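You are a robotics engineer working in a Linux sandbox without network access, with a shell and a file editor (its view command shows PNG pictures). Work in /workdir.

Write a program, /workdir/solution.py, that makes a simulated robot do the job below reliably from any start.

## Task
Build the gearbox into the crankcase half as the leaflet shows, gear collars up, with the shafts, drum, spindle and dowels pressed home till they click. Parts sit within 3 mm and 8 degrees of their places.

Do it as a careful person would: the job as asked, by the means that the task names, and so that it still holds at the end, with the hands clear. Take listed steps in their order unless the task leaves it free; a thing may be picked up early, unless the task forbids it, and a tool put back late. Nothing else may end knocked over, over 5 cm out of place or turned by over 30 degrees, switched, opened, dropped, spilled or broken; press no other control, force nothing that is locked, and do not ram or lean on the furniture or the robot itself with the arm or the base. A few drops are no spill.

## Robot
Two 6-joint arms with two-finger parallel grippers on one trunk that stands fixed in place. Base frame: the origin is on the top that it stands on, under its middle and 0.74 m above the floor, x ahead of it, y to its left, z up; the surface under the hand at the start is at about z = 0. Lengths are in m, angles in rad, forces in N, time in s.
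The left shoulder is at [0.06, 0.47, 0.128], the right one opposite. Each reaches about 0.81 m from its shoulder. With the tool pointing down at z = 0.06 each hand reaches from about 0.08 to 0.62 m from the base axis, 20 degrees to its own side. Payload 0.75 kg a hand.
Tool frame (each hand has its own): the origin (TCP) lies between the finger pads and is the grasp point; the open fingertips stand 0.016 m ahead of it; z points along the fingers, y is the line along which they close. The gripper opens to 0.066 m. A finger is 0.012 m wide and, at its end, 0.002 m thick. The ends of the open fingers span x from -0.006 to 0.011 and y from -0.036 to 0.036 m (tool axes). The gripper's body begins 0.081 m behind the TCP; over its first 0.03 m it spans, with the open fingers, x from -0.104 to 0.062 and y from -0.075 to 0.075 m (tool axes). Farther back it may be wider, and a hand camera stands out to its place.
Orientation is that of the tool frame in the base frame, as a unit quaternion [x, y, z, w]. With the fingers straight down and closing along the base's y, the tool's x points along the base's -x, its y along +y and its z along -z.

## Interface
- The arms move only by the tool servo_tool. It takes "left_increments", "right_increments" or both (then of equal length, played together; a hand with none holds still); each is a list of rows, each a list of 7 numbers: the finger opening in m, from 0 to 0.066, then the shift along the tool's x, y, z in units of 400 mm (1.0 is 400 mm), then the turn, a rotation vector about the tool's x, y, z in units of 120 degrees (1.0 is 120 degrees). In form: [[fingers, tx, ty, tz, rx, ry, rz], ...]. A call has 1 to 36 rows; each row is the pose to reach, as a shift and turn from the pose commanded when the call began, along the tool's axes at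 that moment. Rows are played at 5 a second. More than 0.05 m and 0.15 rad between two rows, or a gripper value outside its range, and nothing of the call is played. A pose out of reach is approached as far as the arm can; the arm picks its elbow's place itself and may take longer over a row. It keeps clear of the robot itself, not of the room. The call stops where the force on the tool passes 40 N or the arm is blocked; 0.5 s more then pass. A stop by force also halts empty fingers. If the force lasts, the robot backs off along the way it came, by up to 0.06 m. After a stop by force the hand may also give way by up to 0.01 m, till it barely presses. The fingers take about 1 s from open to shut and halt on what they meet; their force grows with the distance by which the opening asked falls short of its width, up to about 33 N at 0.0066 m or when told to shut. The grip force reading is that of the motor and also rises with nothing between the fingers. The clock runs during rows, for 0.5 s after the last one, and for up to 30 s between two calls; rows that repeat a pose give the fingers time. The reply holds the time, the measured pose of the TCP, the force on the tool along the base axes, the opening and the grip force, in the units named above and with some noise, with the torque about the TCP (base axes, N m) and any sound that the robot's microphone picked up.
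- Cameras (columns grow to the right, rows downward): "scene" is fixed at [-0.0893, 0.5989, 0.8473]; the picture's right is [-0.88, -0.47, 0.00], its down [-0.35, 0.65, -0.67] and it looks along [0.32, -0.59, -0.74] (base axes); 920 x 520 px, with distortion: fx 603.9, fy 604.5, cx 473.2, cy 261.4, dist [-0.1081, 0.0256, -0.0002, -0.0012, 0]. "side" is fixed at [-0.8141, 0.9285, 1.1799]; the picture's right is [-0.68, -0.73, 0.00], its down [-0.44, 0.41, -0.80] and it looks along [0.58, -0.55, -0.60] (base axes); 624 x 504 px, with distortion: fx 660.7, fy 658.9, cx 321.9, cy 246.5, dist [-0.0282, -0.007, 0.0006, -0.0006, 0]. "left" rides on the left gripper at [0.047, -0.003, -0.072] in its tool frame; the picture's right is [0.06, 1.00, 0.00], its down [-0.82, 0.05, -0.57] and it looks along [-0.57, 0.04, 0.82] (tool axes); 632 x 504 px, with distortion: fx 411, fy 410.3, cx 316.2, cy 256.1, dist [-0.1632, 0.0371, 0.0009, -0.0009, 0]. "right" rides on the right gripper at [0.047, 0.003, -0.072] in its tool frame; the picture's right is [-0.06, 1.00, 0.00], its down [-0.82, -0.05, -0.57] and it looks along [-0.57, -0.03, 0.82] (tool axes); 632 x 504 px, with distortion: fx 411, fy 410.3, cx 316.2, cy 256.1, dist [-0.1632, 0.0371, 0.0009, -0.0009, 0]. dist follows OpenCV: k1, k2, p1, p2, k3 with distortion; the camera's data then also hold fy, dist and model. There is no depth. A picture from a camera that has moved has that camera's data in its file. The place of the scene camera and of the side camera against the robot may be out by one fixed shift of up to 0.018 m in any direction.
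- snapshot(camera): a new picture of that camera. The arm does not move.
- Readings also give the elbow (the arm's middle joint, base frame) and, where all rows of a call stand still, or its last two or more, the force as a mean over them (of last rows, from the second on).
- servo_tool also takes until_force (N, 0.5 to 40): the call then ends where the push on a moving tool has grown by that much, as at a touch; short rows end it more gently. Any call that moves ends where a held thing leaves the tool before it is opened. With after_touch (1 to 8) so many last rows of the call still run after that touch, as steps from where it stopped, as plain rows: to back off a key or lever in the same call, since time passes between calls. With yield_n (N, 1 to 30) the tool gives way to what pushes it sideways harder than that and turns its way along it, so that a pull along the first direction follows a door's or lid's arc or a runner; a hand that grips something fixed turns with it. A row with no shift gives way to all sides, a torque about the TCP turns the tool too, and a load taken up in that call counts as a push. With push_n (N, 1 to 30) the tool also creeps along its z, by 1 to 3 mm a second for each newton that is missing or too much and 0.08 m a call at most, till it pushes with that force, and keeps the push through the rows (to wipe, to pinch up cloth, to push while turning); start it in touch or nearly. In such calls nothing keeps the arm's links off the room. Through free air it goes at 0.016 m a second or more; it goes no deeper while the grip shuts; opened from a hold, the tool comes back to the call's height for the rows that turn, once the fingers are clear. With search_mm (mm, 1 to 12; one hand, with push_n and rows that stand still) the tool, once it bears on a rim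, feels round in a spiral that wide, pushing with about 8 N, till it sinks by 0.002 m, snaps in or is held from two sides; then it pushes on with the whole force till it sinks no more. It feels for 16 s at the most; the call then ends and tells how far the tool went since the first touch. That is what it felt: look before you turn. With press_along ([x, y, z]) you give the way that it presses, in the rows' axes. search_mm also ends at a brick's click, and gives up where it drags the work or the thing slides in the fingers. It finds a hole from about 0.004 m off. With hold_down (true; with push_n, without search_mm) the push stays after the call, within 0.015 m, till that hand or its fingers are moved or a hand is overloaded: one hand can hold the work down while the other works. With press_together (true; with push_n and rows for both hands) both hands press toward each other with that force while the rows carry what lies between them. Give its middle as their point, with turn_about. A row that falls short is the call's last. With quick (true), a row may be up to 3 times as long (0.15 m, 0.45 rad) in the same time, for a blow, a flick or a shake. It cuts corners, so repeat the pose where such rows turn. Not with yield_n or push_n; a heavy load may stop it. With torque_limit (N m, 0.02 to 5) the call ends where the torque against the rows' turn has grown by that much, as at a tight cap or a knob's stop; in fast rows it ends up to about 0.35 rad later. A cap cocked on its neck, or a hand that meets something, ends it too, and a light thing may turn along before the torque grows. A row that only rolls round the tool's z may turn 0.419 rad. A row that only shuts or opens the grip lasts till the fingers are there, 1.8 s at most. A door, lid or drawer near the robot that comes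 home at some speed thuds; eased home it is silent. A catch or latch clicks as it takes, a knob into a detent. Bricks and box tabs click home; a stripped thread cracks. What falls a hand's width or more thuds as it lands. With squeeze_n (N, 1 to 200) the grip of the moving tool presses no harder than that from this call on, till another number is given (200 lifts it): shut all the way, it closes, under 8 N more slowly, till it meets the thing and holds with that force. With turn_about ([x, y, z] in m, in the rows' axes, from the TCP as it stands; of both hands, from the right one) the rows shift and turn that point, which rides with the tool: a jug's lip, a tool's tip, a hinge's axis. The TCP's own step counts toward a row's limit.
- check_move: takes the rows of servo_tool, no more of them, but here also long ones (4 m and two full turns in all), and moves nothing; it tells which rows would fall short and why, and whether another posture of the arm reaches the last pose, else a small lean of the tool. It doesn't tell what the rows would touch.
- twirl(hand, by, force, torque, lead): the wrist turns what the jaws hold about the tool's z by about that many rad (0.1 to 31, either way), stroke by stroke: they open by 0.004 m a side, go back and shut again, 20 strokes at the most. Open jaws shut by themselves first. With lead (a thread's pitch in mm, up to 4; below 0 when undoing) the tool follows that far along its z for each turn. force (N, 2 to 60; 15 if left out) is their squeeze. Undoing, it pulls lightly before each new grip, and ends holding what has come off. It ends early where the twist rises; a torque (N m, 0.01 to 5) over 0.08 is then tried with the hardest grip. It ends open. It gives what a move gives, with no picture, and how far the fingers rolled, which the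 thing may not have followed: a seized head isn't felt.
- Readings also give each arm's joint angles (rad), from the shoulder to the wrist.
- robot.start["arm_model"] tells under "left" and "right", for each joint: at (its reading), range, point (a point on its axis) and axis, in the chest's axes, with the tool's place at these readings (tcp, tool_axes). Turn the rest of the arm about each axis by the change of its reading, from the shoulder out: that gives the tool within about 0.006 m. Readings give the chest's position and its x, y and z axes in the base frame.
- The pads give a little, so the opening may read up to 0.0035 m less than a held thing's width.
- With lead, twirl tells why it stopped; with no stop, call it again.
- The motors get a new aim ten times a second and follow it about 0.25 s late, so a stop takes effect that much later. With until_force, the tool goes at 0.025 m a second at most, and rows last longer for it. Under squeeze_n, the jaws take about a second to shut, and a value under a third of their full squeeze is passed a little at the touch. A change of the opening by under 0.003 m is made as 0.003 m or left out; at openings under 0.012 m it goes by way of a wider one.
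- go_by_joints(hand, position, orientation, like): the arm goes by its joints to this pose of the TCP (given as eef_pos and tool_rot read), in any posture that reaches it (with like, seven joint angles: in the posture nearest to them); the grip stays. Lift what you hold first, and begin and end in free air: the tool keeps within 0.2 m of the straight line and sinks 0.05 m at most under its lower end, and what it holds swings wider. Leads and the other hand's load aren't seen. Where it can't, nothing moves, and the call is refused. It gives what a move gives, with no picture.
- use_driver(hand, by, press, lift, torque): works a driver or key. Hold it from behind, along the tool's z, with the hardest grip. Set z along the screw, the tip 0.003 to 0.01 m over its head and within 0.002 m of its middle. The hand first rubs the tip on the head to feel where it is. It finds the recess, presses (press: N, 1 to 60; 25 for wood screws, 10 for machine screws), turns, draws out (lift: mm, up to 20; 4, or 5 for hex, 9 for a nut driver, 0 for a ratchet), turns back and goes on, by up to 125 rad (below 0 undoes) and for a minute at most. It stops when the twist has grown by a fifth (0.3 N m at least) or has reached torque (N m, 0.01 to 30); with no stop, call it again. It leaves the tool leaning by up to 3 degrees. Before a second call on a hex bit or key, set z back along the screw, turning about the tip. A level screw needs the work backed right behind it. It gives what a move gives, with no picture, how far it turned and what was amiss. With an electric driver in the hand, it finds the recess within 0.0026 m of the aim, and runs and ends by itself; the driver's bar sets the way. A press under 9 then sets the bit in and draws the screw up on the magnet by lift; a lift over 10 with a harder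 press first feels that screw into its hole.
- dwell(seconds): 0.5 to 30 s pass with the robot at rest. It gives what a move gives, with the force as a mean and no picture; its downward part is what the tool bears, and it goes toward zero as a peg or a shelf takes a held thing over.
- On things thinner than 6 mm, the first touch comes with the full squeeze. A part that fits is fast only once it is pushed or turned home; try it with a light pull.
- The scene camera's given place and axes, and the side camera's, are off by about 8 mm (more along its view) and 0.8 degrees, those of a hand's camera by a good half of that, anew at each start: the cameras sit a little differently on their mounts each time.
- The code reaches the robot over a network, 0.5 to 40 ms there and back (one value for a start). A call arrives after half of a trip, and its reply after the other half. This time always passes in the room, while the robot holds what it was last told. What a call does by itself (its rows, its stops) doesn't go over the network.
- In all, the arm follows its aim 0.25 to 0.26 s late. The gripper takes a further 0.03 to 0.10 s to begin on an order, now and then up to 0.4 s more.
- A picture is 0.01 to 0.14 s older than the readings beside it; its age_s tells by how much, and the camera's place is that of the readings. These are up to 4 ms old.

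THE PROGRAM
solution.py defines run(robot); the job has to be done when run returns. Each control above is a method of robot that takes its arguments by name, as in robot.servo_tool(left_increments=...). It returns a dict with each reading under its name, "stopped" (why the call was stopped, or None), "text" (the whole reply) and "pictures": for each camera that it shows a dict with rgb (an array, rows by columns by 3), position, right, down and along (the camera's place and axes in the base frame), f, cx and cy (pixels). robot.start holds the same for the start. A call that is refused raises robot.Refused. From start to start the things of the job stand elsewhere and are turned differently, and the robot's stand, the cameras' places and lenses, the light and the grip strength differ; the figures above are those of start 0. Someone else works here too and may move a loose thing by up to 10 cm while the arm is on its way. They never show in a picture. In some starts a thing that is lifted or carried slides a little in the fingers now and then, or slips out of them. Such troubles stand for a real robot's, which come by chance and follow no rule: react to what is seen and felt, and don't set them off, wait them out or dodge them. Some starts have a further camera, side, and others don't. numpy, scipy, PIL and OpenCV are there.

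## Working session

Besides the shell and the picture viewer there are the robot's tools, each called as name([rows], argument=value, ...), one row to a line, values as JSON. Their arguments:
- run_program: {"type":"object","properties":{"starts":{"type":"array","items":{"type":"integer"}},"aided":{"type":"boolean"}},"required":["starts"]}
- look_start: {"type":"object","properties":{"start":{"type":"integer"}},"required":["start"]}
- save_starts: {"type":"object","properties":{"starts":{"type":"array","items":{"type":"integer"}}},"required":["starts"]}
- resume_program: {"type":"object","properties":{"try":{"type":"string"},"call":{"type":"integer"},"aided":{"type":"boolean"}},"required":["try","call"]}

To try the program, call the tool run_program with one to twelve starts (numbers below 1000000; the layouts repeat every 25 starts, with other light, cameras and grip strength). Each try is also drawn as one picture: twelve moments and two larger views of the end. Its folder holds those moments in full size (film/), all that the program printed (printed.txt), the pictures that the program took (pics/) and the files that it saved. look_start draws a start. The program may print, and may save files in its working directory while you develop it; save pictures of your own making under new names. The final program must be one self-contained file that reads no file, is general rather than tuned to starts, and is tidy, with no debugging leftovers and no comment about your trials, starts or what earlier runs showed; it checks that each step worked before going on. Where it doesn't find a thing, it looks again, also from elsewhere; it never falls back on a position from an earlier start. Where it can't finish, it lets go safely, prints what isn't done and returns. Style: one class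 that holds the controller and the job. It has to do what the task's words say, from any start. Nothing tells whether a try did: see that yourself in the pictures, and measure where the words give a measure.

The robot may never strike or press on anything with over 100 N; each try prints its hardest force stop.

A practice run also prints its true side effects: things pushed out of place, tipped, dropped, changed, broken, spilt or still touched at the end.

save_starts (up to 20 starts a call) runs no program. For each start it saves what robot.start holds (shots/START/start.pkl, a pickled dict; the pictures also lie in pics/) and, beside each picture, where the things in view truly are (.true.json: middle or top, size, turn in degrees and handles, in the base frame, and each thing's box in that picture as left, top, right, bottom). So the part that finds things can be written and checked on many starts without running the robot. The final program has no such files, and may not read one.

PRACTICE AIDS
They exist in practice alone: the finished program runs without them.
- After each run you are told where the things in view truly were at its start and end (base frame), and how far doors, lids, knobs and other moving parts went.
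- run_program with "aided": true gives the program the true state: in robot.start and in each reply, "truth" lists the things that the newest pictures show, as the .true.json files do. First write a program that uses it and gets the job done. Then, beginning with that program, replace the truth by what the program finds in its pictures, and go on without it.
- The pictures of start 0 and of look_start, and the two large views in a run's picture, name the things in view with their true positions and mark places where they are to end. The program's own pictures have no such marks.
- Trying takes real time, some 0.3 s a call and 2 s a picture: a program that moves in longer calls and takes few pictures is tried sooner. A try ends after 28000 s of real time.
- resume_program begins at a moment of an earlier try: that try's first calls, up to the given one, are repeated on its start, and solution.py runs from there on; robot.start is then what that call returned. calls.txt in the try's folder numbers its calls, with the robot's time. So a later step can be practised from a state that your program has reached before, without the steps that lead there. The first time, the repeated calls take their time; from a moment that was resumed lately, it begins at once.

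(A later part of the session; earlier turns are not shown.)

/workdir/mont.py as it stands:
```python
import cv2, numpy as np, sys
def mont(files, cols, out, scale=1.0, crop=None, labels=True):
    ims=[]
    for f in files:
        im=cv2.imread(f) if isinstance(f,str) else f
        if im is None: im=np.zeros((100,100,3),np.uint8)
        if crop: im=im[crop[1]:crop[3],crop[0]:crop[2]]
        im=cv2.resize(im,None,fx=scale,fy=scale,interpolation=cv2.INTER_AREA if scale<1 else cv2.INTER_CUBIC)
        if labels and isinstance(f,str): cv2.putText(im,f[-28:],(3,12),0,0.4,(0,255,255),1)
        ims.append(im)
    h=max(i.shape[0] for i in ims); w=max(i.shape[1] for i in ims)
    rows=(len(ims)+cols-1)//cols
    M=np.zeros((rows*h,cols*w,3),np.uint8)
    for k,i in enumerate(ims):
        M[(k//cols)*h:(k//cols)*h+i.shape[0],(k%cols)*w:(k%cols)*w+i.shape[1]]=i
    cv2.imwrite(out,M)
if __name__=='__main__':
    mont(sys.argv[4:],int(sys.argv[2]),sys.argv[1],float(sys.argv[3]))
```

```bash
cd /workdir && sed -n 242,287p runs/064_start16/log.txt | cut -c1-220; sed -n 247,362p runs/064_start20/log.txt | cut -c1-220 | grep -v "lean "
```

```text
[415 776s] plan oil strainer [ 372.9 -340.6   33. ] axis [0. 0. 1.] cost 6.3 right (165, 20) risk 0 to [334.   19.7  27. ] 0s
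[418 780s]    rest moved [ 0.5 -0.5  0.2] rot [0. 0. 0.] tilt 0.0 found 0.67 truth-fit [-0.4  3.1 -0.2] tilt 0 yaw -104 
[420 781s]    rest moved [-0.  -0.1  0.1] rot [-0.   0.  -0.1] tilt 0.0 found 0.70 truth-fit [-0.4  3.2 -0.2] tilt 0 yaw -104 
[421 782s]    fingers 48 -> 47.1 tool moved [-0.  -0.2 -1. ]
[425 783s]    close_in 4 -> [-0.6 -0.2 -0.4]
[426 784s]    fingers 0 -> 34.8 tool moved [ 0.2  0.2 -0.3]
[428 785s]    held moved [ 0.5 -0.4  0.4] rot [-0.1  0.3  0.1] tilt 0.6 found 0.95 truth-fit [-0.4  3.4 -0.7] tilt 1 yaw -104 w 34.8
[429 786s] FORCED DROP (70, 0)
[430 786s]    fingers 49 -> 48.9 tool moved [-0.2 -0.1  1.5]
[431 787s]    fingers 0 -> 0.0 tool moved [0.2 0.1 0.4]
[431 787s] SLIPPED oil strainer width 0.0 at [ 373.3 -342.2  127.3]
[432 787s] FORGET oil strainer
[434 789s] look_down 374.0 -342.0 250 right missing ['oil strainer']
[434 789s]    TRUTH [(array([ 356., -402.,   17.]), 180)]
[436 793s] look_down 378.0 -440.0 250 right missing ['oil strainer']
[436 793s]    TRUTH [(array([ 356., -402.,   17.]), 180)]
[438 798s] look_down 276.0 -316.0 250 right missing ['oil strainer']
[438 798s]    TRUTH [(array([ 356., -402.,   17.]), 180)]
[440 802s] look_down 480.0 -444.0 250 right missing ['oil strainer']
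[440 802s]    TRUTH [(array([ 356., -402.,   17.]), 180)]
[443 808s] look_down 280.0 124.0 250 left missing ['oil strainer']
[443 808s]    TRUTH [(array([ 356., -402.,   17.]), 180)]
[445 814s] look_down 146.0 190.0 250 left missing ['oil strainer']
[445 814s]    TRUTH [(array([ 356., -402.,   17.]), 180)]
[447 817s] look_down 270.0 322.0 250 left missing ['oil strainer']
[447 817s]    TRUTH [(array([ 356., -402.,   17.]), 180)]
[449 821s] look_down 158.0 124.0 250 left missing ['oil strainer']
[449 821s]    TRUTH [(array([ 356., -402.,   17.]), 180)]
[451 824s] look_down 574.0 146.0 250 left missing ['oil strainer']
[451 824s]    TRUTH [(array([ 356., -402.,   17.]), 180)]
[454 830s] look_down 374.0 -342.0 290 right missing ['oil strainer']
[454 830s]    TRUTH [(array([ 356., -402.,   17.]), 180)]
[456 833s] look_down 256.0 -400.0 290 right missing ['oil strainer']
[456 833s]    TRUTH [(array([ 356., -402.,   17.]), 180)]
[456 850s] plan oil strainer [ 370.7 -408.8    2.5] axis [ 1.  -0.3 -0. ] cost 29.4 right (165, 10) risk 0 to [ 183.6 -135.6    2.5] 16s
[459 855s]    rest moved [0. 0. 0.] rot [-0.  0.  0.] tilt 90.0 found 0.22 truth-fit [-14.7   6.8  14.5] tilt 180 yaw 76 MISSING
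[460 855s]    fingers 48 -> 47.1 tool moved [-0.6 -0.1 -1. ]
[461 855s]    fingers 48 -> 47.1 tool moved [-0.1 -0.1 -0.1]
[462 856s] FORGET oil strainer
[464 858s] look_down 370.0 -408.0 250 right missing ['oil strainer']
[464 858s]    TRUTH [(array([ 356., -402.,   17.]), 180)]
[466 861s] look_down 348.0 -506.0 250 right missing ['oil strainer']
[466 861s]    TRUTH [(array([ 356., -402.,   17.]), 180)]
[468 863s] look_down 272.0 -382.0 250 right missing ['oil strainer']
[468 863s]    TRUTH [(array([ 356., -402.,   17.]), 180)]
[468 865s] STAGE 16 oil strainer FAILED
[413 772s] SLIPPED oil strainer width 0.0 at [ 427.2 -321.1  100.2]
[414 773s] FORGET oil strainer
[416 775s] look_down 428.0 -322.0 250 right missing ['oil strainer']
[416 775s]    TRUTH [(array([ 420., -316.,   39.]), 22)]
[418 777s] look_down 434.0 -228.0 250 right missing ['oil strainer']
[418 777s]    TRUTH [(array([ 420., -316.,   39.]), 22)]
[420 779s] look_down 328.0 -348.0 250 right missing ['oil strainer']
[420 779s]    TRUTH [(array([ 420., -316.,   39.]), 22)]
[420 783s] plan oil strainer [ 429.4 -321.8   33. ] axis [0. 0. 1.] cost 6.2 right (-4, 20) risk 0 to [283.9 -28.6  27. ] 0s
[422 785s]    rest moved [-5.6  7.7 -0.4] rot [-1.1  0.  -3. ] tilt 0.0 found 0.29 truth-fit [-3.8 -1.9  6.4] tilt 22 yaw -97 
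[424 786s]    rest moved [-2.5 -1.1 -1. ] rot [-0.9 -0.  -2.5] tilt 0.0 found 0.31 truth-fit [-1.3 -0.8  7.5] tilt 22 yaw -97 
[425 787s]    fingers 48 -> 46.9 tool moved [-0.   0.2 -0.3]
[428 787s]    close_in 3 -> [ 0.3 -0.5  1. ]
[429 788s]    fingers 0 -> 36.4 tool moved [ 0.3  0.2 -0.2]
[431 790s]    held moved [11.7 -0.4  0.6] rot [  0.1 -15.7  -0.4] tilt 15.6 found 0.29 truth-fit [-7.7 -0.6  6.8] tilt 21 yaw -97 w 36.4
[434 795s]    held moved [-0.1  0.2 -0.2] rot [ 0.2 -0.6 -0.3] tilt 0.7 found 0.54 truth-fit [1.1 2.  7.5] tilt 9 yaw 86 w 36.4
[436 797s]    held moved [-3.4  0.1  0.2] rot [ 0.2 -5.7 -0.4] tilt 5.7 found 0.53 truth-fit [3.2 1.3 7.1] tilt 9 yaw 86 w 36.4
[438 798s]    held moved [ 0.1 -0.2  0.3] rot [-0.1 -0.1 -0.1] tilt 0.3 found 0.62 truth-fit [2.  1.8 7.6] tilt 9 yaw 87 w 36.2
[438 799s]    drift [0.7 0.8 0.7] 0.56
[443 802s]    TAP 1 to [0.3 0.2 0.6] q2 1.29
[447 804s]    lower 2 to 27.7 got 37.8
[449 805s]    fingers 44 -> 44.0 tool moved [-0.1 -0.9  0.3]
[451 808s]    drift [0.4 0.9 0.4] 0.58
[451 809s]    seat moved [-0.2  0.1  0.3] rot [-2.9  2.5  1.7] tilt 3.8 found 0.41 truth-fit [-94.4  13.8 -53.6] tilt 90 yaw -11 drop 10.0 -> up 12.2
[452 812s] plan oil strainer [282.4 -28.2  56.1] axis [-0.1  0.   1. ] cost 6.5 right (-2, 20) risk 0 to [283.9 -28.6  27. ] 1s
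[455 816s]    drift [-0.6 -0.  -0.3] 0.55
[455 816s]    rest moved [0. 0. 0.] rot [-0.  0. -0.] tilt 5.3 found 0.20 truth-fit [-92.9  15.2 -49.8] tilt 90 yaw -11 MISSING
[457 818s]    rest moved [-3.4 -0.2 -1.9] rot [0.7 0.  2. ] tilt 5.3 found 0.25 truth-fit [-89.5  15.3 -47.9] tilt 90 yaw -11 
[458 818s]    fingers 48 -> 48.1 tool moved [ 0.   0.  -0.1]
[461 819s]    close_in 3 -> [-0.6  0.1  1.2]
[462 820s]    fingers 0 -> 0.0 tool moved [ 0.2 -0.4 -0.5]
[463 820s]    fingers 48 -> 48.3 tool moved [ 0.2 -0.9 -2.3]
[464 822s] plan oil strainer [278.5 -28.3  53.9] axis [-0.1  0.   1. ] cost 6.9 right (176, -10) risk 0 to [283.9 -28.6  27. ] 2s
[467 827s]    drift [0.2 1.  0.2] 0.62
[467 827s]    rest moved [-1.2 -0.2  0.5] rot [ 0.1 -0.  -0.3] tilt 5.3 found 0.34 truth-fit [-88.5  14.6 -48.6] tilt 90 yaw -11 
[469 828s]    rest moved [ 1.  -0.5  0.1] rot [ 0.2 -0.  -1.2] tilt 5.3 found 0.34 truth-fit [-89.5  15.1 -48.7] tilt 90 yaw -11 
[470 828s]    fingers 48 -> 48.3 tool moved [ 0.  -0.1 -0.2]
[474 830s]    close_in 4 -> [-0.2  0.2  0.4]
[475 830s]    fingers 0 -> 0.0 tool moved [-0.4 -0.6 -1.7]
[476 831s]    fingers 48 -> 48.5 tool moved [-0.3  0.4 -0.4]
[477 833s] plan oil strainer [278.5 -28.1  54.7] axis [-0.1  0.   1. ] cost 7.5 left (-92, 30) risk 0 to [283.9 -28.6  27. ] 2s
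[481 839s]    drift [-1.6 -0.3 -0.1] 0.47
[481 839s]    rest moved [-1.1  0.4 -0.4] rot [-0.4 -0.  -0.7] tilt 5.3 found 0.43 truth-fit [-86.7  15.  -48.2] tilt 90 yaw -11 
[483 841s]    rest moved [-1.4 -0.7  0.4] rot [-0.3  0.  -0.5] tilt 5.3 found 0.29 truth-fit [-85.4  15.7 -48.7] tilt 90 yaw -11 
[484 841s]    fingers 17 -> 16.8 tool moved [-0.1  0.1 -0.3]
[492 843s]    close_in 8 -> [-0.5  0.2 -0.1]
[493 844s]    fingers 0 -> 0.0 tool moved [-0.9 -0.5  0.5]
[494 844s]    fingers 17 -> 17.0 tool moved [-0.2  0.7 -0.3]
[495 845s] plan oil strainer [274.4 -28.7  54.7] axis [-0.1  0.   1. ] cost 8.0 right (-91, 10) risk 0 to [283.9 -28.6  27. ] 1s
[498 851s]    drift [-0.4  0.9 -0.8] 0.46
[498 851s]    rest moved [-3.4 -0.   0.4] rot [0.2 0.  1. ] tilt 5.3 found 0.42 truth-fit [-81.6  14.7 -48.2] tilt 90 yaw -11 
[500 852s]    rest moved [ 0.3 -0.3  0.2] rot [-0.1  0.  -0.6] tilt 5.3 found 0.48 truth-fit [-81.9  15.1 -48.5] tilt 90 yaw -11 
[501 853s]    fingers 17 -> 17.3 tool moved [-0.3 -0.5 -0.9]
[505 854s]    close_in 4 -> [-0.5  0.2  1.1]
[506 854s]    fingers 0 -> 0.0 tool moved [-0.8 -0.5 -1.4]
[507 854s]    fingers 17 -> 17.0 tool moved [-0.2  0.  -0.1]
[508 857s] plan oil strainer [270.9 -28.1  54.5] axis [-0.1  0.   1. ] cost 9.0 right (179, 20) risk 0 to [283.9 -28.6  27. ] 2s
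[511 863s]    drift [ 0.2  1.5 -0.6] 0.70
[511 863s]    rest moved [0. 0. 0.] rot [ 0. -0.  0.] tilt 5.3 found 0.12 truth-fit [-82.1  13.6 -47.9] tilt 90 yaw -11 MISSING
[513 864s]    rest moved [0. 0. 0.] rot [0. 0. 0.] tilt 5.3 found 0.13 truth-fit [-82.1  13.6 -47.9] tilt 90 yaw -11 MISSING
[514 864s]    fingers 48 -> 47.9 tool moved [-0.1 -0.1 -0.2]
[517 865s]    close_in 3 -> [-0.3 -0.6  0.7]
[518 866s]    fingers 0 -> 0.0 tool moved [-0.6 -0.5 -2.7]
[519 866s]    fingers 48 -> 47.8 tool moved [-0.5 -1.   0.2]
[520 867s] FORGET oil strainer
[522 869s] look_down 272.0 -26.0 250 right missing ['oil strainer']
[522 869s]    TRUTH [(array([189., -13.,   6.]), 90)]
[522 873s] plan oil strainer [191.2 -13.1   2.5] axis [-0.2 -1.   0. ] cost 14.9 right (-101, -30) risk 0 to [120. 100.   0.] 2s
[525 877s]    rest moved [-0.6  0.1  1.2] rot [ 0.1 -0.  -0.3] tilt 90.0 found 0.73 truth-fit [-1.7 -0.1  2.3] tilt 90 yaw -11 
[527 879s]    rest moved [0.1 0.  1. ] rot [-0.   0.   0.1] tilt 90.0 found 0.73 truth-fit [-1.8 -0.1  1.4] tilt 90 yaw -11 
[528 879s]    fingers 48 -> 49.8 tool moved [-0.  -0.1 -0.2]
[536 881s]    close_in 8 -> [0.  1.2 0.9]
[537 882s]    fingers 0 -> 34.7 tool moved [-0.3 -0.2 -0. ]
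[538 883s]    <servo_tool> stopped in row 5 (right hand): the held thing left the tool; the commanded pose is now the measured one | stopped in row 5 (right hand): the held thing left the tool; the commanded pose is now 
[539 884s]    held moved [0. 0. 0.] rot [ 0.  0. -0.] tilt 89.0 found 0.08 truth-fit [-2.2  1.8 -3.1] tilt 90 yaw -166 w 3.7
[542 890s]    held moved [0. 0. 0.] rot [0. 0. 0.] tilt 0.3 found 0.09 truth-fit [-5.1  1.8 -1.9] tilt 179 yaw 150 w 3.7
[550 894s]    TAP 3 to [0.2 1.6 1.5] q2 1.25
[552 895s]    lower 2 to 16.5 got 18.5
[554 897s]    fingers 43 -> 42.8 tool moved [ 0.3 -1.  -1.5]
[556 898s] plan oil strainer [120. 100.  17.] axis [0. 0. 1.] cost 7.8 left (-120, 30) risk 0 to [283.9 -28.6  27. ] 0s
[559 902s]    rest moved [0. 0. 0.] rot [0. 0. 0.] tilt 0.0 found 0.21 truth-fit [-6.  3.  0.] tilt 180 yaw 150 MISSING
[560 903s]    fingers 17 -> 17.0 tool moved [-0.8 -0.  -1. ]
[561 903s]    fingers 17 -> 17.0 tool moved [-0.1  0.1 -0.1]
[562 903s] FORGET oil strainer
[564 906s] look_down 120.0 100.0 250 left missing ['oil strainer']
[564 906s]    TRUTH [(array([114., 103.,  17.]), 180)]
[566 910s] look_down 200.0 40.0 250 left missing ['oil strainer']
[566 910s]    TRUTH [(array([114., 103.,  17.]), 180)]
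[568 918s] look_down 106.0 198.0 250 left missing ['oil strainer']
[568 918s]    TRUTH [(array([114., 103.,  17.]), 180)]
[570 926s] look_down 350.0 38.0 250 left missing ['oil strainer']
[570 926s]    TRUTH [(array([114., 103.,  17.]), 180)]
[572 935s] look_down 80.0 -2.0 250 left missing ['oil strainer']
[572 935s]    TRUTH [(array([114., 103.,  17.]), 180)]
[575 941s] look_down 280.0 -124.0 250 right missing ['oil strainer']
[575 941s]    TRUTH [(array([114., 103.,  17.]), 180)]
[578 948s] look_down 514.0 202.0 250 left missing ['oil strainer']
[578 948s]    TRUTH [(array([114., 103.,  17.]), 180)]
[581 955s] look_down 380.0 -50.0 250 right missing ['oil strainer']
[581 955s]    TRUTH [(array([114., 103.,  17.]), 180)]
[583 963s] look_down 536.0 -342.0 250 right missing ['oil strainer']
[583 963s]    TRUTH [(array([114., 103.,  17.]), 180)]
[585 967s] look_down 518.0 -236.0 250 right missing ['oil strainer']
[585 967s]    TRUTH [(array([114., 103.,  17.]), 180)]
[585 968s] plan oil strainer [ 425.1 -323.8   33. ] axis [0. 0. 1.] cost 6.3 right (-3, 20) risk 0 to [283.9 -28.6  27. ] 0s
[587 970s]    rest moved [-4.6  1.9  0.3] rot [0. 0. 0.] tilt 0.0 found 0.45 truth-fit [-306.4  424.9  -16.3] tilt 180 yaw 150 
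[589 972s]    rest moved [0. 0. 0.] rot [-0.  0. -0.] tilt 0.0 found 0.20 truth-fit [-306.4  424.9  -16.3] tilt 180 yaw 150 MISSING
[590 972s]    fingers 48 -> 46.7 tool moved [-0.6 -0.4 -0.9]
[591 972s]    fingers 48 -> 46.7 tool moved [-0.1  0.  -0.1]
[592 973s] FORGET oil strainer
[592 973s] STAGE 16 oil strainer FAILED
[592 973s] == checkpoint 17
```

```bash
cd /workdir && python show.py 064_start16 434 436 464 && cp tmp/m.png tmp/m1.png && python show.py 064_start20 416 420 522 558 564 568 && cp tmp/m.png tmp/m2.png; ls runs/064_start20/v | tr '\n' ' '
```

```text
065.pkl 067.pkl 074.pkl 079.pkl 081.pkl 083.pkl 091.pkl 093.pkl 095.pkl 113.pkl 115.pkl 125.pkl 131.pkl 133.pkl 135.pkl 147.pkl 150.pkl 152.pkl 170.pkl 172.pkl 180.pkl 186.pkl 188.pkl 190.pkl 200.pkl 203.pkl 205.pkl 221.pkl 223.pkl 231.pkl 237.pkl 239.pkl 241.pkl 248.pkl 252.pkl 254.pkl 256.pkl 258.pkl 261.pkl 265.pkl 267.pkl 269.pkl 272.pkl 276.pkl 280.pkl 282.pkl 284.pkl 286.pkl 288.pkl 298.pkl 303.pkl 305.pkl 308.pkl 310.pkl 316.pkl 319.pkl 321.pkl 338.pkl 343.pkl 346.pkl 348.pkl 356.pkl 363.pkl 366.pkl 368.pkl 380.pkl 382.pkl 384.pkl 398.pkl 400.pkl 410.pkl 416.pkl 418.pkl 420.pkl 422.pkl 424.pkl 431.pkl 434.pkl 436.pkl 438.pkl 451.pkl 455.pkl 457.pkl 467.pkl 469.pkl 481.pkl 483.pkl 498.pkl 500.pkl 511.pkl 513.pkl 522.pkl 525.pkl 527.pkl 539.pkl 542.pkl 559.pkl 564.pkl 566.pkl 568.pkl 570.pkl 572.pkl 575.pkl 578.pkl 581.pkl 583.pkl 585.pkl 587.pkl 589.pkl 595.pkl 597.pkl 608.pkl 614.pkl 617.pkl 619.pkl 628.pkl 631.pkl 643.pkl 645.pkl 655.pkl 657.pkl 659.pkl 671.pkl 674.pkl 676.pkl 683.pkl 690.pkl 693.pkl 695.pkl 702.pkl 705.pkl 707.pkl 718.pkl Traceback (most recent call last):
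  File "/workdir/show.py", line 22, in <module>
    v=load(sys.argv[1],n); im=bright(v); cv2.putText(im,f'{n} {v.tag}',(3,14),0,.5,(0,255,255),1); ims.append(im)
  File "/workdir/show.py", line 6, in load
    v=pickle.load(open(glob.glob(f'/workdir/runs/{run}*/v/{int(n):03d}.pkl')[0],'rb'))
                       ~~~~~~~~~~~~~~~~~~~~~~~~~~~~~~~~~~~~~~~~~~~~~~~~~~~~~^^^
IndexError: list index out of range
```

```bash
cd /workdir && python show.py 064_start16 434 436 464 && cp tmp/m.png tmp/m1.png && python show.py 064_start20 416 420 431 451 559 564 && cp tmp/m.png tmp/m2.png
```

```text
(no output)
```

View /workdir/tmp/m1.png

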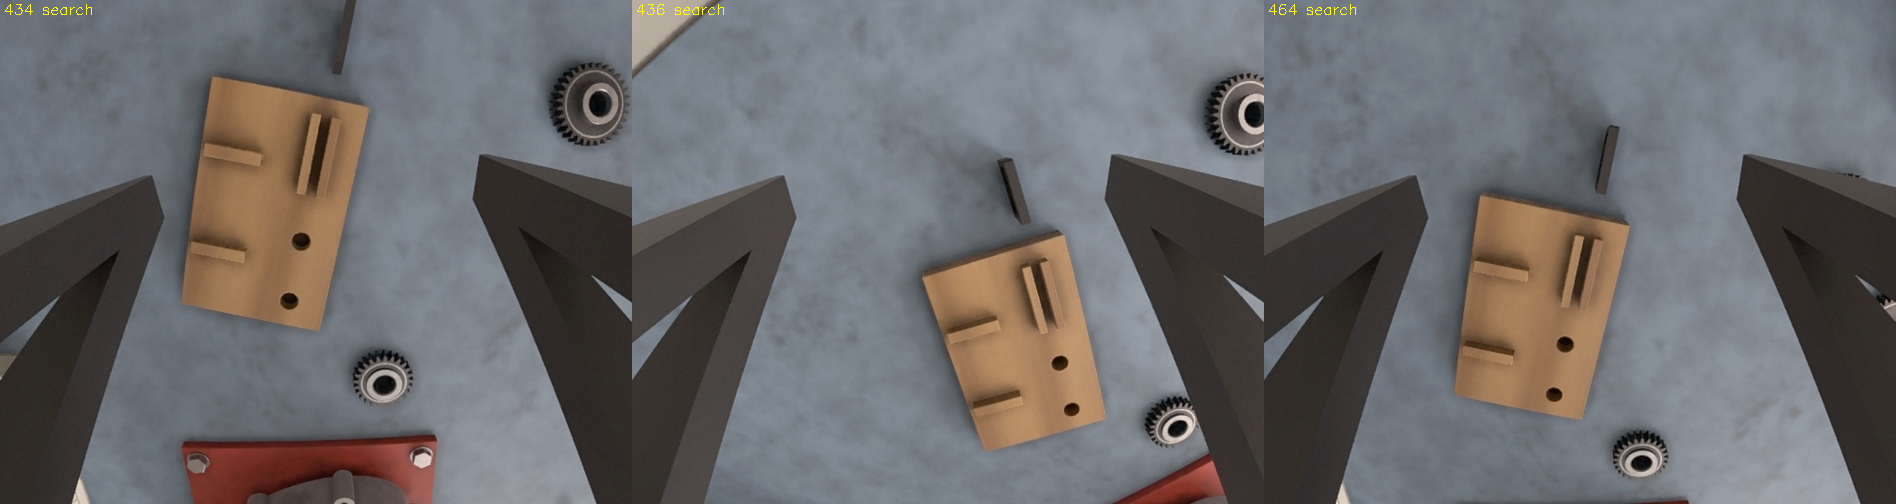

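View /workdir/tmp/m2.png

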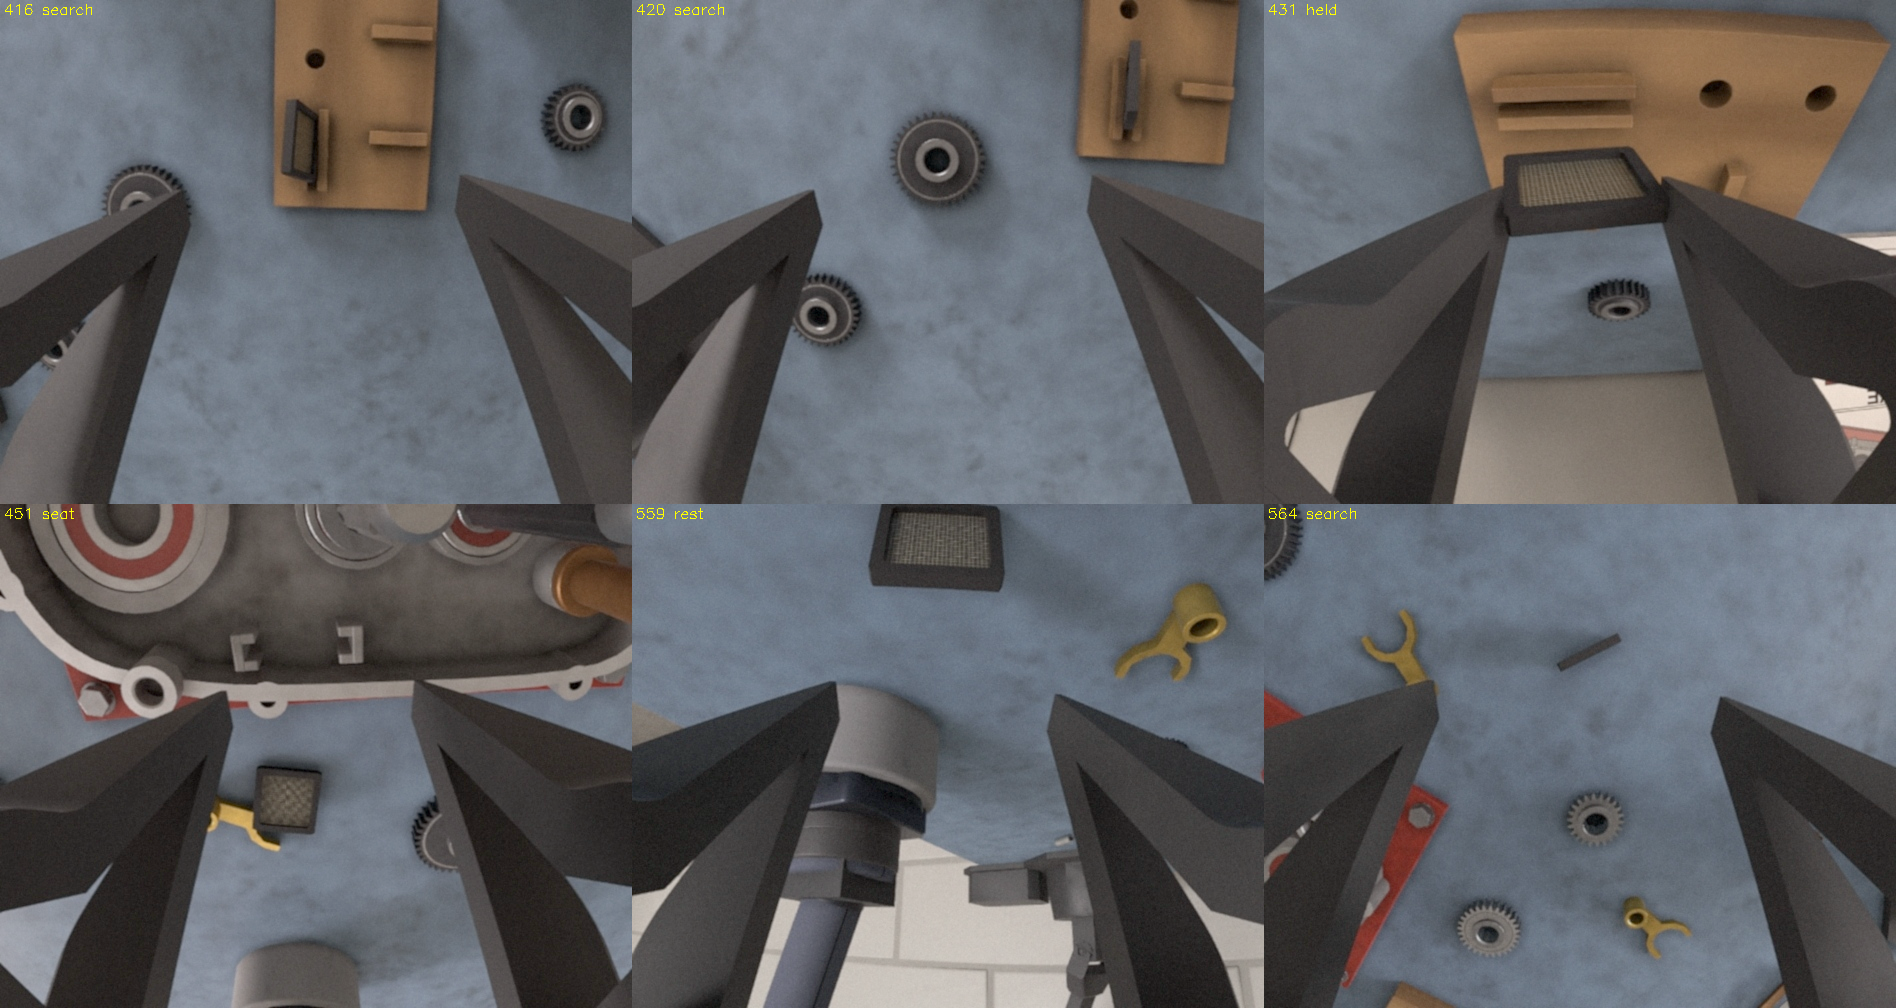

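```bash
cd /workdir && awk '/checkpoint 1$/,/STAGE 1 /' runs/064_start16/log.txt | cut -c1-200 | grep -v "lean \|fingers\|close_in"; echo; awk '/checkpoint 13$/,/STAGE 13 /' runs/064_start19/log.txt | cut -c1-200 | grep -v "lean \|fingers\|close_in"
```

```text
[112 191s] == checkpoint 1
[112 194s] plan mainshaft [514.7 355.3  50. ] axis [0. 0. 1.] cost 2.2 left (40, 20) risk 0 to [376.8  -2.7  28.5] 3s
[114 198s]    rest moved [ 0.2 -0.4 -1.1] rot [-0.  -0.  -0.1] tilt 0.0 found 0.62 truth-fit [-10.    6.1   2.1] tilt 0 yaw -97 
[116 199s]    rest moved [ 0.2 -0.1  0.1] rot [ 0.  -0.   0.1] tilt 0.0 found 0.60 truth-fit [-10.1   6.2   1.9] tilt 0 yaw -97 
[128 211s]    held moved [ 0.6  0.2 -0.1] rot [-0.8 -0.2  0.2] tilt 1.7 found 0.32 truth-fit [-9.2  5.9  1.7] tilt 2 yaw -97 w 13.8
[129 213s] FORCED DROP (70, 0)
[131 214s] SLIPPED mainshaft width 0.0 at [515.2 353.3 131.6]
[132 215s] FORGET mainshaft
[134 217s] look_down 516.0 354.0 250 left missing ['mainshaft']
[134 217s]    TRUTH [(array([498., 419.,  18.]), 106)]
[134 239s] plan mainshaft [507.4 418.7  11.1] axis [ 0.4  0.9 -0.1] cost 17.3 left (-116, 0) risk 2 to [141.6  60.   10.1] 16s
[137 247s]    rest moved [-1.9 -6.2 -4.4] rot [-0.1 -4.1  0.3] tilt 98.7 found 0.43 truth-fit [-6.9  6.6 14.3] tilt 106 yaw 170 
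[139 249s]    rest moved [ 0.  -0.4  6.5] rot [ 0.3 -2.5 -0.9] tilt 100.9 found 0.42 truth-fit [-5.7  6.9  9.5] tilt 106 yaw 170 
[142 251s] FORGET mainshaft
[144 253s] look_down 504.0 412.0 250 left missing ['mainshaft']
[144 253s]    TRUTH [(array([498., 419.,  18.]), 106)]
[146 262s] look_down 418.0 424.0 250 left missing ['mainshaft']
[146 262s]    TRUTH [(array([498., 419.,  18.]), 106)]
[148 273s] look_down 588.0 314.0 250 left missing ['mainshaft']
[148 273s]    TRUTH [(array([498., 419.,  18.]), 106)]
[150 279s] look_down 638.0 484.0 250 left missing ['mainshaft']
[150 279s]    TRUTH [(array([498., 419.,  18.]), 106)]
[150 293s] plan mainshaft [507.8 414.4  15.9] axis [ 0.4  0.9 -0.2] cost 18.9 left (-118, 31) risk 2 to [376.8  -2.7  28.5] 11s
[152 298s]    rest moved [0.3 3.6 2. ] rot [ 0.2  0.2 -0.6] tilt 104.0 found 0.63 truth-fit [-9.8  0.8 -0.1] tilt 106 yaw 170 
[154 300s]    rest moved [0.3 0.2 0.2] rot [ 0.1 -0.6  0.1] tilt 104.6 found 0.54 truth-fit [-10.1   0.7   0.2] tilt 106 yaw 170 
[165 307s]    <servo_tool> stopped in row 4 (left hand): the held thing left the tool; the commanded pose is now the measured one | stopped in row 4 (left hand): the held thing left the tool; the comm
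[165 307s] SLIPPED mainshaft width 0.0 at [524.2 442.2  32.8]
[166 308s] FORGET mainshaft
[168 310s] look_down 510.0 420.0 250 left missing ['mainshaft']
[168 310s]    TRUTH [(array([497., 418.,  18.]), 106)]
[170 319s] look_down 424.0 432.0 250 left missing ['mainshaft']
[170 319s]    TRUTH [(array([497., 418.,  18.]), 106)]
[172 324s] look_down 558.0 502.0 250 left missing ['mainshaft']
[172 324s]    TRUTH [(array([497., 418.,  18.]), 106)]
[174 327s] look_down 714.0 308.0 250 left missing ['mainshaft']
[174 327s]    TRUTH [(array([497., 418.,  18.]), 106)]
[176 330s] look_down 492.0 524.0 250 left missing ['mainshaft']
[176 330s]    TRUTH [(array([497., 418.,  18.]), 106)]
[178 339s] look_down 368.0 128.0 250 left missing ['mainshaft']
[178 339s]    TRUTH [(array([497., 418.,  18.]), 106)]
[180 342s] look_down 454.0 -16.0 250 left missing ['mainshaft']
[180 342s]    TRUTH [(array([497., 418.,  18.]), 106)]
[183 359s] look_down 176.0 518.0 250 left missing ['mainshaft']
[183 359s]    TRUTH [(array([497., 418.,  18.]), 106)]
[185 371s] look_down 24.0 344.0 250 left missing ['mainshaft']
[185 371s]    TRUTH [(array([497., 418.,  18.]), 106)]
[185 373s] STAGE 1 mainshaft FAILED

[318 521s] == checkpoint 13
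[318 523s] plan kick spindle [506.3 186.2  58. ] axis [0. 0. 1.] cost 5.2 left (-10, 30) risk 0 to [349.3 -78.9  28.5] 2s
[321 527s]    rest moved [-0.7 -0.2 -2.4] rot [0.1 0.  0.1] tilt 0.0 found 0.72  
[323 529s]    rest moved [-0.2 -0.3  0.5] rot [0. 0. 0.] tilt 0.0 found 0.72  
[332 533s]    held moved [ 1.5 -1.   0. ] rot [ 0.4 -0.9 -0.3] tilt 0.5 found 0.67  w 14.0
[333 534s] FORCED DROP (45, 0)
[335 536s] SLIPPED kick spindle width 0.0 at [504.8 188.4 115.9]
[336 536s] FORGET kick spindle
[338 539s] look_down 504.0 188.0 250 left missing ['kick spindle']
[338 539s]    TRUTH []
[340 545s] look_down 408.0 174.0 250 left missing ['kick spindle']
[340 545s]    TRUTH []
[342 550s] look_down 568.0 264.0 250 left missing ['kick spindle']
[342 550s]    TRUTH []
[344 557s] look_down 526.0 86.0 250 left missing ['kick spindle']
[344 557s]    TRUTH []
[344 572s] plan kick spindle [534.6 155.2  16.7] axis [ 0.6 -0.8 -0.2] cost inf 6s
[344 572s] FORGET kick spindle
[346 574s] look_down 520.0 158.0 250 left missing ['kick spindle']
[346 574s]    TRUTH []
[348 583s] look_down 584.0 236.0 250 left missing ['kick spindle']
[348 583s]    TRUTH []
[350 595s] look_down 546.0 60.0 250 left missing ['kick spindle']
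[350 595s]    TRUTH []
[353 604s] look_down 358.0 -132.0 250 right missing ['kick spindle']
[353 604s]    TRUTH []
[356 613s] look_down 304.0 48.0 250 left missing ['kick spindle']
[356 613s]    TRUTH []
[358 619s] look_down 636.0 468.0 250 left missing ['kick spindle']
[358 619s]    TRUTH []
[360 624s] look_down 720.0 200.0 250 left missing ['kick spindle']
[360 624s]    TRUTH []
[364 633s] look_down 508.0 -178.0 250 right missing ['kick spindle']
[364 633s]    TRUTH []
[367 640s] look_down 308.0 448.0 250 left missing ['kick spindle']
[367 640s]    TRUTH []
[370 650s] look_down 298.0 -46.0 250 right missing ['kick spindle']
[370 650s]    TRUTH []
[370 651s] STAGE 13 kick spindle FAILED
```

```bash
cd /workdir && grep -n "STAGE.*FAILED" runs/064_start*/log.txt; awk '/checkpoint 16$/,/STAGE 16 /' runs/064_start19/log.txt | cut -c1-200 | grep -v "lean \|fingers\|close_in"; echo;  awk '/checkpoint 17$/,/STAGE 18 /' runs/064_start17/log.txt | cut -c1-200 | grep -v "lean \|fingers\|close_in"
```

```text
runs/064_start16/log.txt:93:[185 373s] STAGE 1 mainshaft FAILED
runs/064_start16/log.txt:287:[468 865s] STAGE 16 oil strainer FAILED
runs/064_start17/log.txt:369:[657 960s] STAGE 17 case dowel FAILED
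runs/064_start19/log.txt:209:[370 651s] STAGE 13 kick spindle FAILED
runs/064_start19/log.txt:303:[487 831s] STAGE 16 oil strainer FAILED
runs/064_start20/log.txt:158:[284 538s] STAGE 12 thrust washer FAILED
runs/064_start20/log.txt:361:[592 973s] STAGE 16 oil strainer FAILED
[421 724s] == checkpoint 16
[421 725s] plan oil strainer [ 352.2 -271.2   33. ] axis [0. 0. 1.] cost 6.5 right (173, 20) risk 0 to [331.4  21.2  27. ] 0s
[425 730s]    rest moved [ 0.1  0.1 -0.6] rot [-0. -0. -0.] tilt 0.0 found 0.74 truth-fit [3.7 2.  0.6] tilt 0 yaw -97 
[427 732s]    rest moved [-0.1  0.3 -0.3] rot [-0.   0.  -0.1] tilt 0.0 found 0.68 truth-fit [3.8 1.7 0.9] tilt 0 yaw -97 
[434 738s]    held moved [ 0.6 -0.7 -0.1] rot [-0.2 -0.1 -0.2] tilt 0.5 found 0.95 truth-fit [4.1 2.3 0.9] tilt 1 yaw -97 w 34.8
[435 739s] FORCED DROP (120, 0)
[436 740s]    <servo_tool> None | heard: thud
[437 740s] SLIPPED oil strainer width 0.0 at [ 352.3 -270.8  178.4]
[437 740s] FORGET oil strainer
[439 742s] look_down 352.0 -272.0 250 right missing ['oil strainer']
[439 742s]    TRUTH [(array([ 329., -278.,   17.]), 100)]
[439 744s] plan oil strainer [ 325.6 -280.4   20.7] axis [ 0.7 -0.3  0.7] cost 9.0 right (155, 60) risk 0 to [331.4  21.2  27. ] 0s
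[441 749s]    rest moved [-0.  -1.9 -2.1] rot [ 0.8 -1.7 -1. ] tilt 50.2 found 0.33 truth-fit [ 3.3  4.7 -1.2] tilt 100 yaw -27 
[443 750s]    rest moved [-3.2  3.6 -0.2] rot [-1.7 -2.2 -1. ] tilt 52.3 found 0.52 truth-fit [ 5.9  0.9 -0.5] tilt 100 yaw -27 
[446 752s] FORGET oil strainer
[448 754s] look_down 324.0 -278.0 250 right missing ['oil strainer']
[448 754s]    TRUTH [(array([ 329., -278.,   17.]), 100)]
[450 758s] look_down 270.0 -358.0 250 right missing ['oil strainer']
[450 758s]    TRUTH [(array([ 329., -278.,   17.]), 100)]
[452 763s] look_down 268.0 -204.0 250 right missing ['oil strainer']
[452 763s]    TRUTH [(array([ 329., -278.,   17.]), 100)]
[455 769s] look_down 316.0 242.0 250 left missing ['oil strainer']
[455 769s]    TRUTH [(array([ 329., -278.,   17.]), 100)]
[457 774s] look_down 478.0 330.0 250 left missing ['oil strainer']
[457 774s]    TRUTH [(array([ 329., -278.,   17.]), 100)]
[459 778s] look_down 280.0 378.0 250 left missing ['oil strainer']
[459 778s]    TRUTH [(array([ 329., -278.,   17.]), 100)]
[462 784s] look_down 354.0 -404.0 250 right missing ['oil strainer']
[462 784s]    TRUTH [(array([ 329., -278.,   17.]), 100)]
[464 789s] look_down 324.0 -278.0 290 right missing ['oil strainer']
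[464 789s]    TRUTH [(array([ 329., -278.,   17.]), 100)]
[464 795s] plan oil strainer [ 326.1 -278.7   18.2] axis [ 0.7 -0.3  0.6] cost 15.4 right (-177, 60) risk 7 to [331.4  21.2  27. ] 3s
[466 798s]    rest moved [ 0.  -2.5 -0.7] rot [ 0.6  0.7 -0.3] tilt 50.0 found 0.53 truth-fit [ 3.   3.5 -0.7] tilt 100 yaw -27 
[468 800s]    rest moved [-1.1  0.1 -1. ] rot [-0.5  1.3  0.6] tilt 48.5 found 0.46 truth-fit [4.3 3.2 0. ] tilt 100 yaw -27 
[475 802s]    <servo_tool> stopped in row 2 (right hand): the held thing left the tool; the commanded pose is now the measured one | stopped in row 2 (right hand): the held thing left the tool; the co
[477 803s] FORGET oil strainer
[479 806s] look_down 324.0 -282.0 250 right missing ['oil strainer']
[479 806s]    TRUTH [(array([ 325., -269.,   13.]), 103)]
[481 812s] look_down 258.0 -380.0 250 right missing ['oil strainer']
[481 812s]    TRUTH [(array([ 325., -269.,   13.]), 103)]
[483 819s] look_down 256.0 -184.0 250 right missing ['oil strainer']
[483 819s]    TRUTH [(array([ 325., -269.,   13.]), 103)]
[483 826s] plan oil strainer [ 320.4 -270.2   13.3] axis [-0.5 -0.8 -0.2] cost inf 5s
[483 826s] FORGET oil strainer
[485 828s] look_down 320.0 -270.0 250 right missing ['oil strainer']
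[485 828s]    TRUTH [(array([ 325., -269.,   13.]), 103)]
[487 831s] look_down 310.0 -178.0 250 right missing ['oil strainer']
[487 831s]    TRUTH [(array([ 325., -269.,   13.]), 103)]
[487 831s] STAGE 16 oil strainer FAILED

[604 866s] == checkpoint 17
[604 875s] plan case dowel [ 302.8 -413.     4.9] axis [-0.9  0.5  0. ] cost 9.0 right (150, 50) risk 0 to [276.2  71.6  45. ] 9s
[607 879s]    rest moved [ 1.  -1.   0.1] rot [0.1 0.  0.1] tilt 90.0 found 0.47  
[609 881s]    rest moved [-0.1  0.3 -0. ] rot [-0.1 -0.  -0.1] tilt 90.0 found 0.60  
[620 887s]    held moved [-0.2  0.3  0.6] rot [-0.  -1.3 -0.1] tilt 92.4 found 0.53  w 8.1
[621 888s] FORCED DROP (45, 0)
[623 888s] SLIPPED case dowel width 0.0 at [ 314.9 -420.5   64.2]
[624 889s] FORGET case dowel
[626 891s] look_down 304.0 -414.0 250 right missing ['case dowel']
[626 891s]    TRUTH []
[628 895s] look_down 218.0 -460.0 250 right missing ['case dowel']
[628 895s]    TRUTH []
[630 900s] look_down 292.0 -318.0 250 right missing ['case dowel']
[630 900s]    TRUTH []
[632 907s] look_down 38.0 -342.0 250 right missing ['case dowel']
[632 907s]    TRUTH []
[634 912s] look_down 210.0 -120.0 250 right missing ['case dowel']
[634 912s]    TRUTH []
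[636 918s] look_down 576.0 -342.0 250 right missing ['case dowel']
[636 918s]    TRUTH []
[638 921s] look_down 716.0 -332.0 250 right missing ['case dowel']
[638 921s]    TRUTH []
[642 928s] look_down 486.0 88.0 250 left missing ['case dowel']
[642 928s]    TRUTH []
[645 933s] look_down 262.0 -526.0 250 right missing ['case dowel']
[645 933s]    TRUTH []
[648 939s] look_down 204.0 172.0 250 left missing ['case dowel']
[648 939s]    TRUTH []
[651 945s] look_down 700.0 176.0 250 left missing ['case dowel']
[651 945s]    TRUTH []
[653 949s] look_down 282.0 450.0 250 left missing ['case dowel']
[653 949s]    TRUTH []
[655 954s] look_down 716.0 296.0 250 left missing ['case dowel']
[655 954s]    TRUTH []
[657 958s] look_down 332.0 310.0 250 left missing ['case dowel']
[657 958s]    TRUTH []
[657 960s] STAGE 17 case dowel FAILED
[657 960s] == checkpoint 18
[657 971s] plan case dowel [ 312.9 -285.3    4.9] axis [-0.5  0.8 -0. ] cost 6.4 right (-58, 40) risk 0 to [379.7 -93.5  45. ] 10s
[660 976s]    rest moved [ 1.4 -1.2 -0.1] rot [-1.  -0.  -1.2] tilt 90.0 found 0.63  
[662 978s]    rest moved [ 0.3 -0.6  0.1] rot [ 0.3 -0.   0.3] tilt 90.0 found 0.61  
[670 983s]    held moved [ 0.  -0.4  0. ] rot [-0.  -0.3 -0.1] tilt 90.6 found 0.71  w 8.5
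[671 984s] FORCED DROP (28, 0)
[673 984s] SLIPPED case dowel width 0.0 at [ 307.8 -277.1   47.6]
[674 985s] FORGET case dowel
[676 987s] look_down 314.0 -286.0 250 right missing ['case dowel']
[676 987s]    TRUTH []
[676 997s] plan case dowel [ 309.2 -281.8    4.9] axis [-0.7  0.7  0. ] cost 6.5 right (-46, 40) risk 0 to [379.7 -93.5  45. ] 9s
[678 1003s]    rest moved [ 0.2 -1.8 -0. ] rot [ 4.2 -0.   5. ] tilt 90.0 found 0.63  
[680 1005s]    rest moved [ 0.  -0.1 -0.1] rot [-0.2 -0.  -0.3] tilt 90.0 found 0.57  
[689 1009s]    held moved [ 0.2 -0.5 -0. ] rot [-0.1 -0.7 -0.1] tilt 90.6 found 0.62  w 8.5
[691 1013s]    held moved [-0.1 -0.   0.8] rot [ 0.   0.4 -0. ] tilt 0.3 found 0.69  w 8.5
[693 1015s]    held moved [-0.1 -0.1 -0.1] rot [ 0.  -0.4  0. ] tilt 0.4 found 0.69  w 8.5
[693 1016s]    drift [ 0.1 -0.2  0.5] 0.54
[696 1018s]    TAP 1 to [ 0.1 -0.1 -1.2] q2 1.93
[699 1021s]    lower 0 to 47.5 got 46.9
[703 1024s]    drift [0.5 0.2 1.3] 0.52
[703 1024s]    seat moved [-0.1  0.1  0.2] rot [-0.1 -0.2 -0.1] tilt 0.2 found 0.56  drop 2.0 -> up 0.2
[704 1025s] STAGE 18 case dowel done
```

```bash
cd /workdir && python show.py 064_start16 134 154 168 && cp tmp/m.png tmp/m1.png && python show.py 064_start19 338 346 439 && cp tmp/m.png tmp/m2.png && python show.py 064_start17 626 628 630 && cp tmp/m.png tmp/m3.png && python -c "
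import cv2,numpy as np
cv2.imwrite('tmp/m.png',np.vstack([cv2.imread(f'tmp/m{k}.png') for k in (1,2,3)]))"
```

```text
(no output)
```

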